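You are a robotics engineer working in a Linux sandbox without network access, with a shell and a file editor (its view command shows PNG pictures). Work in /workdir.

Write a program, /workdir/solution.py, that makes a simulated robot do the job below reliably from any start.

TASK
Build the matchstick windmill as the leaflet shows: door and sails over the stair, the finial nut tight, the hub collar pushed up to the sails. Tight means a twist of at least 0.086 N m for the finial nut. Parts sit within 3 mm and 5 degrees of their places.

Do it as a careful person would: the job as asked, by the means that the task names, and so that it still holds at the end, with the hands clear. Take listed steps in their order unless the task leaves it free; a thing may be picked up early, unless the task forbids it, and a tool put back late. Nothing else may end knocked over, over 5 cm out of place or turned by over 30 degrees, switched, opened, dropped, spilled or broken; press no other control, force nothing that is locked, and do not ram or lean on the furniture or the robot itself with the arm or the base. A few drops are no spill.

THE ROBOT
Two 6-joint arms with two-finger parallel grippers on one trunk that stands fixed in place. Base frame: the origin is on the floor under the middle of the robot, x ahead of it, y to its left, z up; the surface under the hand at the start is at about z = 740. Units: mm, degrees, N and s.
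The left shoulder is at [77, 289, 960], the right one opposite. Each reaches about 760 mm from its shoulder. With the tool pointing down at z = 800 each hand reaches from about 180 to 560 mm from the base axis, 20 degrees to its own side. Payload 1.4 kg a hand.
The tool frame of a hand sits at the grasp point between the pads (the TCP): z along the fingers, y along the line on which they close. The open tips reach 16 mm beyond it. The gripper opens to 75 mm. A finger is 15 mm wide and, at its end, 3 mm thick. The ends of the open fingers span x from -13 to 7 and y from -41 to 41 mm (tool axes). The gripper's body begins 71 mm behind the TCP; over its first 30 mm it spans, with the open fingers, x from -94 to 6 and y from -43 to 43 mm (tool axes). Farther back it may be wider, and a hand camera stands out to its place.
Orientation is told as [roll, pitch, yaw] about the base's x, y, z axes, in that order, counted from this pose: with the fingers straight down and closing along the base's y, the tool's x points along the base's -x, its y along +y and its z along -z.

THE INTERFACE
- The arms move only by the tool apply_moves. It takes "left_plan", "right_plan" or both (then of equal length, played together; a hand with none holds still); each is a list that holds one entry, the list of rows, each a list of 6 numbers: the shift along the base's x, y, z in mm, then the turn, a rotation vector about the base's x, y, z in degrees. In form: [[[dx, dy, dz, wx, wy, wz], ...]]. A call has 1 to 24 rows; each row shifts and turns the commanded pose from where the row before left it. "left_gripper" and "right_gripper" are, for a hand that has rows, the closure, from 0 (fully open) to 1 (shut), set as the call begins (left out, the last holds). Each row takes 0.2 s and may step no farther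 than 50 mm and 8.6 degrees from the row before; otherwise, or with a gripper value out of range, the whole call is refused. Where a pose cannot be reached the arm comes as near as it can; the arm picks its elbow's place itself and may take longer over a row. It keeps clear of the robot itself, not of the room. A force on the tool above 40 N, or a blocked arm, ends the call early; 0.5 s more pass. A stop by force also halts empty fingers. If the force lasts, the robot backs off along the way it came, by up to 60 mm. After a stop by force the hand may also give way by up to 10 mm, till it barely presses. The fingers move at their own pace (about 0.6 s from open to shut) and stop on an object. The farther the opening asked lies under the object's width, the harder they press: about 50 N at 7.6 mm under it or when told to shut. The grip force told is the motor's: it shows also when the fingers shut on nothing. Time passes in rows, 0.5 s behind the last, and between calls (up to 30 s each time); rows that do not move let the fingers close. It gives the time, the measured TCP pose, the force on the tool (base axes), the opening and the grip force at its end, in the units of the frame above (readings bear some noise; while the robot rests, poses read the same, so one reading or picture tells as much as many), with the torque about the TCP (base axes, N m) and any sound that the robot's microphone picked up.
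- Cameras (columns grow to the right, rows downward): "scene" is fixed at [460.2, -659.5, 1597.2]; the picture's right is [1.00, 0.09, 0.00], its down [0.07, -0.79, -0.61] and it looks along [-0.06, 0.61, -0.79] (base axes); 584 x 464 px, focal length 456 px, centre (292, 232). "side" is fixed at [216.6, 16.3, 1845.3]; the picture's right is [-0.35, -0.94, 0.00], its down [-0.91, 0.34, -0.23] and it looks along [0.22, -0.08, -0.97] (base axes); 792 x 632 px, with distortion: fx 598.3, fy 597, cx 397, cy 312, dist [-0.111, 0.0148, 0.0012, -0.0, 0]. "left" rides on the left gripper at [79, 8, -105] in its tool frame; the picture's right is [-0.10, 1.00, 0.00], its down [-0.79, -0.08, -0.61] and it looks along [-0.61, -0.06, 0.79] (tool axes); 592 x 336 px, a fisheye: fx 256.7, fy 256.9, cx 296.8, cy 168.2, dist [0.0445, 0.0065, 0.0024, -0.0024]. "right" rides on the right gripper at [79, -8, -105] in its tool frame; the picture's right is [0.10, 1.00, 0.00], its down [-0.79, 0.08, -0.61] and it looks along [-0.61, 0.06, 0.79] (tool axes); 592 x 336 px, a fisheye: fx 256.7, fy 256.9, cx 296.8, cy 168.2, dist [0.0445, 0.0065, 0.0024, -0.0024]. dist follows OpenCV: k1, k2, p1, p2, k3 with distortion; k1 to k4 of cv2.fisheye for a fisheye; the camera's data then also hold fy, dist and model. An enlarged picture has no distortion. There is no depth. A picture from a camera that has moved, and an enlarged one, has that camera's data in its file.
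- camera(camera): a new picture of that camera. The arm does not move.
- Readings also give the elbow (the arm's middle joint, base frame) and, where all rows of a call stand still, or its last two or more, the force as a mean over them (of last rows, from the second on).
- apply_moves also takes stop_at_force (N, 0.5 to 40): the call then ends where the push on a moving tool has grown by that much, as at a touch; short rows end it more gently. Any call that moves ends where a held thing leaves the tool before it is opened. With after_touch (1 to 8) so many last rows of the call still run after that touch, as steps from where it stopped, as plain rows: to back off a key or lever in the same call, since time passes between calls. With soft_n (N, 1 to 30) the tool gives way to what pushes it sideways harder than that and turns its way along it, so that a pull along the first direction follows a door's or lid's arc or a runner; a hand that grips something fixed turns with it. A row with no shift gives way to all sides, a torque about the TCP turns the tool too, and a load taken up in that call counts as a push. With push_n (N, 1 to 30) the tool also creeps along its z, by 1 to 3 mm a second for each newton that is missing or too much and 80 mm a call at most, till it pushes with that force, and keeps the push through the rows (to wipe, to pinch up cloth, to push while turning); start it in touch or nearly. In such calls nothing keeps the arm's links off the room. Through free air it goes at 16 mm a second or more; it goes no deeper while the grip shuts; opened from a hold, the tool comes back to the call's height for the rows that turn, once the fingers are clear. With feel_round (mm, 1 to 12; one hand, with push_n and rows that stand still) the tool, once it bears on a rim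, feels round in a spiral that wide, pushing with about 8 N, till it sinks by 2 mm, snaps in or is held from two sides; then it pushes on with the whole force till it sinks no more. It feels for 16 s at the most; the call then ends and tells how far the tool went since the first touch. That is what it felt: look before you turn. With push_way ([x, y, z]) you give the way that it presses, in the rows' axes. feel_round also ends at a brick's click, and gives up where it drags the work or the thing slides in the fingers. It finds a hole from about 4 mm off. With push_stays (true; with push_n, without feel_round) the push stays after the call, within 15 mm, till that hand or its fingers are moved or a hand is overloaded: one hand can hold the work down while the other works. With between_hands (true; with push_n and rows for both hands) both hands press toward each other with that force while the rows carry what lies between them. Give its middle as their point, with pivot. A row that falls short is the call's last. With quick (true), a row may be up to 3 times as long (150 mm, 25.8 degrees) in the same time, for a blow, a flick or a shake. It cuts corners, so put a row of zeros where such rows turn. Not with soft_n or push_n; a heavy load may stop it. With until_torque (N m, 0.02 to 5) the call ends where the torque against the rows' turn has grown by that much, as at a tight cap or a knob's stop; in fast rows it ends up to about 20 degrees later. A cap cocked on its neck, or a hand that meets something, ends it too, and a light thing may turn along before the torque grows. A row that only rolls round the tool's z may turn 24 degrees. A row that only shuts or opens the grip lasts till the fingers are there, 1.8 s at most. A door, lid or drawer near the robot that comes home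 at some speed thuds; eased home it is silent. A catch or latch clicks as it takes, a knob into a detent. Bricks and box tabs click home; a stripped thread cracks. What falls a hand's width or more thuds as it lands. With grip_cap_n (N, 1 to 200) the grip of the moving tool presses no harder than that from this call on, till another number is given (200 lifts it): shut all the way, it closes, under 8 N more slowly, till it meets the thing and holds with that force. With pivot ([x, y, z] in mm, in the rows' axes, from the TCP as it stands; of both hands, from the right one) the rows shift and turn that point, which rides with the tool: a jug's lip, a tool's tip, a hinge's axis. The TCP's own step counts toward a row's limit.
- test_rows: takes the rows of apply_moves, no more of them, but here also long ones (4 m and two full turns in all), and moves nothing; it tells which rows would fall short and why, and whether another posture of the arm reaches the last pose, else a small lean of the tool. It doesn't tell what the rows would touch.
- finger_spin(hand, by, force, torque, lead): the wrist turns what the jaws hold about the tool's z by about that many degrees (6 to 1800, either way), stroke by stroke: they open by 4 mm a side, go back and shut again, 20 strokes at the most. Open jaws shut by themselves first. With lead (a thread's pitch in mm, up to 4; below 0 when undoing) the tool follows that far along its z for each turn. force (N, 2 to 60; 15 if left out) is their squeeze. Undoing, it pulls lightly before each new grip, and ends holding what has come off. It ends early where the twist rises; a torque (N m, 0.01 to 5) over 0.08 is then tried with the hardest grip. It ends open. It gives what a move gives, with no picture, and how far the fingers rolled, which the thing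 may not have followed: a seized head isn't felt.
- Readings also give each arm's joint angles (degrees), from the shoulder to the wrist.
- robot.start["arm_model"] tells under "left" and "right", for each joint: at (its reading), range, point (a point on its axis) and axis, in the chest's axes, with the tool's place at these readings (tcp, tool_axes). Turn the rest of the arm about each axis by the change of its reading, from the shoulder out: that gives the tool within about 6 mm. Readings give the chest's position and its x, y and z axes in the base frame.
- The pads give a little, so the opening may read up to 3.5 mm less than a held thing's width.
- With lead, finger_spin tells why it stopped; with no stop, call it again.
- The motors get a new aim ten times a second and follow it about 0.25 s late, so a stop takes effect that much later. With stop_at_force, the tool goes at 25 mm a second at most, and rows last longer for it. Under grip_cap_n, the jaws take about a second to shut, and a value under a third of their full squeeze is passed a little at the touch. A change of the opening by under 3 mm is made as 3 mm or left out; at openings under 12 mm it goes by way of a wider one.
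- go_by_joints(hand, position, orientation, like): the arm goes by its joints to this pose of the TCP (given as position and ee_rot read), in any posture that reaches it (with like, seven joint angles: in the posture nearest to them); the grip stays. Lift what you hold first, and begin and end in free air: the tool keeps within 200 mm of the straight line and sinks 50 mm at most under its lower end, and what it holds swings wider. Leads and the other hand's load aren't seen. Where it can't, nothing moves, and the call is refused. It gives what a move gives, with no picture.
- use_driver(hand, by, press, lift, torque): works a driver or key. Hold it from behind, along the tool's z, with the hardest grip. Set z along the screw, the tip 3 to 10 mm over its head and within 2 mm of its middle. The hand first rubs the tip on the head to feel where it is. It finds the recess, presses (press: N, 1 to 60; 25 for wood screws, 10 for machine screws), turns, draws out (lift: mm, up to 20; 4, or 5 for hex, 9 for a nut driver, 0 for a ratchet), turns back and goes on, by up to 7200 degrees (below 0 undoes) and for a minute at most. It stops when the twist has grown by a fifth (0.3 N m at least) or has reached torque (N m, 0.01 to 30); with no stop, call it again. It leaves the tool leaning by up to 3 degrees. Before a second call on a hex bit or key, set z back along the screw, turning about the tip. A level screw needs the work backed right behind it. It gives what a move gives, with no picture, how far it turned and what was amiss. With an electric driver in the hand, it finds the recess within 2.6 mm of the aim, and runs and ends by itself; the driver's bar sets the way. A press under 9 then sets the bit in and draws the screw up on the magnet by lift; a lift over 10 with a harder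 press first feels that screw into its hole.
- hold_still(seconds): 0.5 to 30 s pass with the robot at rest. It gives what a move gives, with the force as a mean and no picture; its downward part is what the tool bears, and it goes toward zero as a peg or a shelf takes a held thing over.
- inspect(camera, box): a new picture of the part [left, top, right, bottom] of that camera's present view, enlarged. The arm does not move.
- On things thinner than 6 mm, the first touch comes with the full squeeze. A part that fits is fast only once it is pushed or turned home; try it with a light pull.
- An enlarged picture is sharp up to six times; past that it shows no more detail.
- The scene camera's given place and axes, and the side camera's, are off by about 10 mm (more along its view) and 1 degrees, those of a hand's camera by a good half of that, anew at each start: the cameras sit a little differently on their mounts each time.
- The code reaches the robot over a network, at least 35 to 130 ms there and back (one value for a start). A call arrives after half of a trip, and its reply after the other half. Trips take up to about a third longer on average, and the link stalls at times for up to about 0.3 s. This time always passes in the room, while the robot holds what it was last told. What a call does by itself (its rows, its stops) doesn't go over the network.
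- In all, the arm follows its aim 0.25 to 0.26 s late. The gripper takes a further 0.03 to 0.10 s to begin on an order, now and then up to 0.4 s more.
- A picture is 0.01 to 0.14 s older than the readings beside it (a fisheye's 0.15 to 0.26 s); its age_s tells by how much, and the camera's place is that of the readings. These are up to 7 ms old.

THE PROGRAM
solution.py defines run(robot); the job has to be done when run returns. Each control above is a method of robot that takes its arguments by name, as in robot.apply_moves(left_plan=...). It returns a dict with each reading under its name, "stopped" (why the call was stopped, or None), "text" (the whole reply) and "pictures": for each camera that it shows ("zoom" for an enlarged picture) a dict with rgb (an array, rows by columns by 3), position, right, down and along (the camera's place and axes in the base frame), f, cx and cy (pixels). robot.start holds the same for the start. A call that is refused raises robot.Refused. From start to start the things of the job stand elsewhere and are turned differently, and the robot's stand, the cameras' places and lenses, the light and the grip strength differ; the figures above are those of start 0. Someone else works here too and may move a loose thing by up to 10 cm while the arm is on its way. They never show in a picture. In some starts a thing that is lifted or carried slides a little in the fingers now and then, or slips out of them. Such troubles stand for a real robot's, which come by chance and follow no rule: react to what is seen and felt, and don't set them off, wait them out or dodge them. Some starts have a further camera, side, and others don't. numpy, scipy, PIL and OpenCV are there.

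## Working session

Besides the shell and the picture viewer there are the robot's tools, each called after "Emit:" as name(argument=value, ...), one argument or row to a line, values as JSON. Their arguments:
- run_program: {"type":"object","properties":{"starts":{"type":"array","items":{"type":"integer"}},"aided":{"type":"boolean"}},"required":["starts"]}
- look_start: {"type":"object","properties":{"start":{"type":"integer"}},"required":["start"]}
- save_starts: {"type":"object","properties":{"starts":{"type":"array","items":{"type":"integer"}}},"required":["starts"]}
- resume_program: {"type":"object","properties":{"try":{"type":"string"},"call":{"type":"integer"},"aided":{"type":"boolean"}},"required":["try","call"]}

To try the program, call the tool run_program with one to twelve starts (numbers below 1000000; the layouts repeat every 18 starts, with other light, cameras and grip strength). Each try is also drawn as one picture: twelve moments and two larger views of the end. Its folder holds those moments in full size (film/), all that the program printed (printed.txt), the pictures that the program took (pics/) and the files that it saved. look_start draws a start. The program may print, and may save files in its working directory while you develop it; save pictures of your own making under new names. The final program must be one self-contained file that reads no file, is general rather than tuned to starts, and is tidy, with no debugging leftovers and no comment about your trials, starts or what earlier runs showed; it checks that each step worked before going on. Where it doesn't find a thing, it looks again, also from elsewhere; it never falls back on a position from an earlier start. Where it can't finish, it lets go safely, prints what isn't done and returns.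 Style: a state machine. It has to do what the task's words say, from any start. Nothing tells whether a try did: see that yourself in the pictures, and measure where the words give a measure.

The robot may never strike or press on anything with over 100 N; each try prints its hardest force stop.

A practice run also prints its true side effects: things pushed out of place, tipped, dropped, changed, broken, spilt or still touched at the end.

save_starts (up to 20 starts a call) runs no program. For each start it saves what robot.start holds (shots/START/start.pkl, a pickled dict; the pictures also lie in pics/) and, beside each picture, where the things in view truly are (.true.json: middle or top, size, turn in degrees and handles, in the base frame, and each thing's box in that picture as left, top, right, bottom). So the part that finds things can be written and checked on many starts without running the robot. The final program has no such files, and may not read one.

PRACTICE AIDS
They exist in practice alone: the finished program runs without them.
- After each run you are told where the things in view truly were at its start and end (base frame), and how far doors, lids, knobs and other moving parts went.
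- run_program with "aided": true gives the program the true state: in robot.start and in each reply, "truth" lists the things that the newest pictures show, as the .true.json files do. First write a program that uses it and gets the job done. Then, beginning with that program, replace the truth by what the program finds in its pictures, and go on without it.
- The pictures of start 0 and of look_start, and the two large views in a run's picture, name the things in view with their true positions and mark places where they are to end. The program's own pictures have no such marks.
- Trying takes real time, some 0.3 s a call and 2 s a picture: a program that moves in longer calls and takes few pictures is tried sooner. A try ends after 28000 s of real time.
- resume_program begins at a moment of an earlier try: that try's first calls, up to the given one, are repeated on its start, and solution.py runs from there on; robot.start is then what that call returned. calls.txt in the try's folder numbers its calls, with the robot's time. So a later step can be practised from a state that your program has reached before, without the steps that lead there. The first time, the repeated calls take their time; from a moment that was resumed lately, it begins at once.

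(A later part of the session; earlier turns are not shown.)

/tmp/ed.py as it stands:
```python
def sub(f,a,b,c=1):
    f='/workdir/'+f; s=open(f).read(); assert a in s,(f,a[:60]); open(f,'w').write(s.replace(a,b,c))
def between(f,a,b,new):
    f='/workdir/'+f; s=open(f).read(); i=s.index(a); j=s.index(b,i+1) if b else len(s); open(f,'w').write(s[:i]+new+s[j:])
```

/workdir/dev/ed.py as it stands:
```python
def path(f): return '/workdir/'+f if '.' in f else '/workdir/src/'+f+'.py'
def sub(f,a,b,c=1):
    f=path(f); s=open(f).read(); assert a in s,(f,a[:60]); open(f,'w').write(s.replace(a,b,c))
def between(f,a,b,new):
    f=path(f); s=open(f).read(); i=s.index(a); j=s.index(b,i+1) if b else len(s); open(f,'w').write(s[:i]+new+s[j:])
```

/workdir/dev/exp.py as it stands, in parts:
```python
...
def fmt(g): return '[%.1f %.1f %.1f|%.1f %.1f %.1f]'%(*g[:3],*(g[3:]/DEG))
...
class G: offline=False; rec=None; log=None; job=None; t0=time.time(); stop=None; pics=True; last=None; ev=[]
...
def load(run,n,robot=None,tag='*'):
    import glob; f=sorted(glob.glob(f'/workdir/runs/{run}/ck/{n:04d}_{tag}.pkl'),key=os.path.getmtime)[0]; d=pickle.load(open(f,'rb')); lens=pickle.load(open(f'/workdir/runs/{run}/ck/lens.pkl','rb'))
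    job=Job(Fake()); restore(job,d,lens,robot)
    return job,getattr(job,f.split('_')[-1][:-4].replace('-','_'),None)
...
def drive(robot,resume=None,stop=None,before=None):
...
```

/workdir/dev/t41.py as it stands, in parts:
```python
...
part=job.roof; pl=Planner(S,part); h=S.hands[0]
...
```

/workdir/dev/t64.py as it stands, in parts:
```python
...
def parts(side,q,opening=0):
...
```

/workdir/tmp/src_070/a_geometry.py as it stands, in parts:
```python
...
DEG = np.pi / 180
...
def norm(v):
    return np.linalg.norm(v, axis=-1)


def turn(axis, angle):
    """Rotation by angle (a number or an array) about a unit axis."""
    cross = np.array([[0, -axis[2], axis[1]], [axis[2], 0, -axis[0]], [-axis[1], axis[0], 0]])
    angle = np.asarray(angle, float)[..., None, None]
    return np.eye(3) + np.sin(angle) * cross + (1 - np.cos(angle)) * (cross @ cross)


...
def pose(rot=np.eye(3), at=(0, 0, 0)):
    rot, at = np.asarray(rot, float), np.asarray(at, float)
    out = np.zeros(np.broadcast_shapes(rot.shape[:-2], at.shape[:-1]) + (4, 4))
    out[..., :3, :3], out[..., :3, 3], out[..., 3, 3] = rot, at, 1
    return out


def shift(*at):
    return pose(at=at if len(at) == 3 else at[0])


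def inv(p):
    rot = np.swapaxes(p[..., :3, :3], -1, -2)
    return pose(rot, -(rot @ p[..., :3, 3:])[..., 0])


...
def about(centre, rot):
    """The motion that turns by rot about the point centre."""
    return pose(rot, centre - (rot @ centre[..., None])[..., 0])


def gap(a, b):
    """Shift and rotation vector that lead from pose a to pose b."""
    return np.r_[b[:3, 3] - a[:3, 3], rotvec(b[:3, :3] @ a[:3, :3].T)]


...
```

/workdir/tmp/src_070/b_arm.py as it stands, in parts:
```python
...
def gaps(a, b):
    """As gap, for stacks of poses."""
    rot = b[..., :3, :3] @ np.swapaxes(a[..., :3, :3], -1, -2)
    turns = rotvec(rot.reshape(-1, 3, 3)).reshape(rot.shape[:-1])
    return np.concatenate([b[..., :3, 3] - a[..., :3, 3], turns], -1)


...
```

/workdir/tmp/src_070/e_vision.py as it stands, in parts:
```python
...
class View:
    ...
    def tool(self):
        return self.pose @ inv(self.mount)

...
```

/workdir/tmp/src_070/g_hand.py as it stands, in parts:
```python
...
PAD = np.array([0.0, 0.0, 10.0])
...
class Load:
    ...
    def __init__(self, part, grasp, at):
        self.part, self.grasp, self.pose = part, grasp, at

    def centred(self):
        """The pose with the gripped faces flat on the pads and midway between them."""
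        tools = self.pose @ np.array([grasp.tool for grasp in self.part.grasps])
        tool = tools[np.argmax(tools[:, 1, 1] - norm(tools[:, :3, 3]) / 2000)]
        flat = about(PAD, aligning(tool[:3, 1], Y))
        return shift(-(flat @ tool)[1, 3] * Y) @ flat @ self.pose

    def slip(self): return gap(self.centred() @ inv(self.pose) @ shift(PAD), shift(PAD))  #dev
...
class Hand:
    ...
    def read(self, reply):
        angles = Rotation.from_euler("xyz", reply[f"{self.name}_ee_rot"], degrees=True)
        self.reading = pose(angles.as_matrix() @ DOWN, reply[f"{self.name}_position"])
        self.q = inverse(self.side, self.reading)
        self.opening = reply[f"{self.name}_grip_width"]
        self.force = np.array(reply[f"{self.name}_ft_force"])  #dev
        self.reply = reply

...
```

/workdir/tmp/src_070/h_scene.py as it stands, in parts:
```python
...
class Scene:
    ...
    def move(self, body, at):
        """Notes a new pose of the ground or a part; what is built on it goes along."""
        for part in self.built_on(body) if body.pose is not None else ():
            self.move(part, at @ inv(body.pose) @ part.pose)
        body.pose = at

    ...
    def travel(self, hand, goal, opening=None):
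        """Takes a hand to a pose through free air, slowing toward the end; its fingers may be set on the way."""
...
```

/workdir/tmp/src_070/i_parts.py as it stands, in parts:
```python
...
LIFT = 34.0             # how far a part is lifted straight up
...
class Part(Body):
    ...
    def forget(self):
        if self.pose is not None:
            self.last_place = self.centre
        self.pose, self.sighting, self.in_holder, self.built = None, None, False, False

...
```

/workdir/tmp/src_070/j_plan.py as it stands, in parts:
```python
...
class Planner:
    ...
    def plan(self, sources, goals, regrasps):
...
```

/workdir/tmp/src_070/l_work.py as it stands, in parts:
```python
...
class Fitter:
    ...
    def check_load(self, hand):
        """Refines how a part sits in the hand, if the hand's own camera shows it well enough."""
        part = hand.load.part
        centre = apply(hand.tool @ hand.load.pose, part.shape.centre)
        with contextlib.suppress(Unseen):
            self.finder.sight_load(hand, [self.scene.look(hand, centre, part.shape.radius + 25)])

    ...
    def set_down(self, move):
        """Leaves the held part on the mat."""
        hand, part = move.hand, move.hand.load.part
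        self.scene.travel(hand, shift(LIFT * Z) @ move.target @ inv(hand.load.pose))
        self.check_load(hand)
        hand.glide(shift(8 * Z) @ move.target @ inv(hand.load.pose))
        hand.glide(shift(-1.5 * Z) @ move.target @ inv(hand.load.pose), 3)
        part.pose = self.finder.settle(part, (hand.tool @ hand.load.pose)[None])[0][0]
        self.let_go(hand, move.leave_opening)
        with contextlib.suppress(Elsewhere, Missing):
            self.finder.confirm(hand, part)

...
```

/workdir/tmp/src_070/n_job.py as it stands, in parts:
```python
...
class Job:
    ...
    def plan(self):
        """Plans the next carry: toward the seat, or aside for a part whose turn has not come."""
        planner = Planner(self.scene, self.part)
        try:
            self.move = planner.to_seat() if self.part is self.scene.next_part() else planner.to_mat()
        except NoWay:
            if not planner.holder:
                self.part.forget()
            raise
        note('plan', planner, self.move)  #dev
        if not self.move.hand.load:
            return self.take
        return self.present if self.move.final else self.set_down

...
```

```bash
cd /workdir/dev && export OMP_NUM_THREADS=1 OPENBLAS_NUM_THREADS=1 && python3 - <<'E'
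from ed import *
sub('g_hand','''        self.part, self.grasp, self.pose = part, grasp, at
''','''        self.part, self.grasp, self.pose = part, grasp, at
        self.to_be_righted = False

    def right_by_mat(self):
        """Counts on the mat to turn the part back between the pads, as it is set down, to the angle that was meant."""
        turns = gaps(np.eye(4)[None], self.pose @ np.array(self.part.symmetries) @ self.grasp.tool)[:, 3:]
        self.pose = about(PAD, turn(Y, -turns[norm(turns).argmin(), 1])) @ self.pose
        self.to_be_righted = True
''')
sub('l_work','''        self.scene.travel(hand, shift(LIFT * Z) @ move.target @ inv(hand.load.pose))
        self.check_load(hand)
''','''        self.scene.travel(hand, shift(LIFT * Z) @ move.target @ inv(hand.load.pose))
        if not hand.load.to_be_righted:
            self.check_load(hand)
''')
sub('n_job','''            if not planner.holder:
                self.part.forget()
            raise
''','''            if planner.holder:
                planner.holder.load.right_by_mat()
            else:
                self.part.forget()
            raise
''')
E
cat > t300d.py <<'E'
from exp import *
G.offline=True
for ry in (-20,-35):
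    job,_=load('071_start300',680,tag='plan'); h=job.scene.hands[1]
    h.load.pose=shift(2,0,1)@about(PAD,turn(Y,ry*DEG))@inv(h.load.grasp.tool)
    for _ in range(2):
        try: print(job.plan().__name__)
        except NoWay as e: print(e, fmt(gap(shift(PAD),h.load.pose@h.load.grasp.tool@shift(PAD))))
E
python3 t300d.py; cd ..; cat > solution.py <<'E'
import sys; sys.path.insert(0,'/workdir/dev')
from exp import *
def before(job):
    h=job.scene.hands[1]; mode=open('/workdir/tmp/mode').read().strip()
    if mode=='false': h.load.pose=about(PAD,turn(Y,-15*DEG))@h.load.pose
    else: h.load.pose=about(PAD,turn(Y,float(mode)*DEG))@h.load.pose; h.load.to_be_righted=True
    return job.plan
def run(robot):
    drive(robot,resume=('071_start300',680),before=before,stop=lambda j,n: j.parts[9].built or len(G.ev)>5)
E
echo false > tmp/mode
```

```text
no hand can take the tail vane to its place [2.2 -0.0 0.3|-0.0 0.0 -0.0]
  plan RL cost 23.4 w 5 open None 21 lean 35 q [ 41.  60.  73.  36.  55. 102.]
set_down
no hand can take the tail vane to its place [2.2 -0.0 -0.3|-0.0 -0.0 0.0]
  plan RL cost 23.4 w 5 open None 21 lean 35 q [ 41.  60.  73.  36.  55. 102.]
set_down
```

Emit:
resume_program(
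  try="071_start300",
  call=680,
)

```text
start 300: the program ran to its end; ended at 1459 s after 57 calls; force stops 0; side effects: none; picture: runs/072_start300/film.png
truly, at the start (base frame, mm): door tier middle [588.0, 494.0, 772.0], turned -99.0 degrees; wide tier middle [334.0, 125.0, 772.0], turned -72.0 degrees; mill gallery middle [307.0, 399.0, 763.0], turned 11.0 degrees; medium tier middle [473.0, 527.0, 772.0], turned -1.0 degrees; narrow tier middle [416.0, 409.0, 772.0], turned 32.0 degrees; door stair middle [365.0, 235.0, 758.0], turned 53.0 degrees; mill head middle [590.0, -15.0, 781.0], turned 56.0 degrees; mill roof middle [557.0, -169.0, 763.0], turned 179.0 degrees; tail vane middle [543.0, -235.0, 778.0], turned -90.0 degrees; wind shaft middle [400.0, -10.0, 760.0], turned -90.0 degrees; sail arm middle [402.0, -218.0, 764.0], turned 85.0 degrees; sail arm middle [374.0, -145.0, 818.0], turned -99.0 degrees; hub collar middle [374.0, -240.0, 763.0], turned -90.0 degrees; finial nut middle [425.0, -121.0, 761.0], turned -111.0 degrees; rubbing cork middle [319.0, -432.0, 771.0], turned -90.0 degrees; burnisher middle [389.0, -432.0, 779.0], turned -90.0 degrees
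truly, at the end (base frame, mm): door tier middle [499.0, 130.0, 784.0], turned -88.0 degrees; wide tier middle [499.0, 130.0, 814.0], turned 2.0 degrees; mill gallery middle [499.0, 131.0, 838.0], turned -178.0 degrees; medium tier middle [499.0, 131.0, 862.0], turned 1.0 degrees; narrow tier middle [499.0, 131.0, 892.0], turned 91.0 degrees; door stair middle [451.0, 130.0, 770.0], turned -91.0 degrees; mill head middle [506.0, 131.0, 931.0], turned -91.0 degrees; mill roof middle [499.0, 131.0, 939.0], turned 179.0 degrees; tail vane middle [541.0, 130.0, 941.0], turned -91.0 degrees; wind shaft middle [400.0, -10.0, 760.0], turned -90.0 degrees; sail arm middle [402.0, -218.0, 764.0], turned 85.0 degrees; sail arm middle [374.0, -145.0, 818.0], turned 173.0 degrees; hub collar middle [374.0, -240.0, 763.0], turned -90.0 degrees; finial nut middle [499.0, 131.0, 962.0], turned -144.0 degrees; mill ground middle [489.0, 130.0, 763.0], turned -90.0 degrees; windmill kit board middle [474.0, 130.0, 759.0], turned -90.0 degrees
setback: no hand can take the tail vane to its place
stopped at accept tail vane
calls 737 1745s
```

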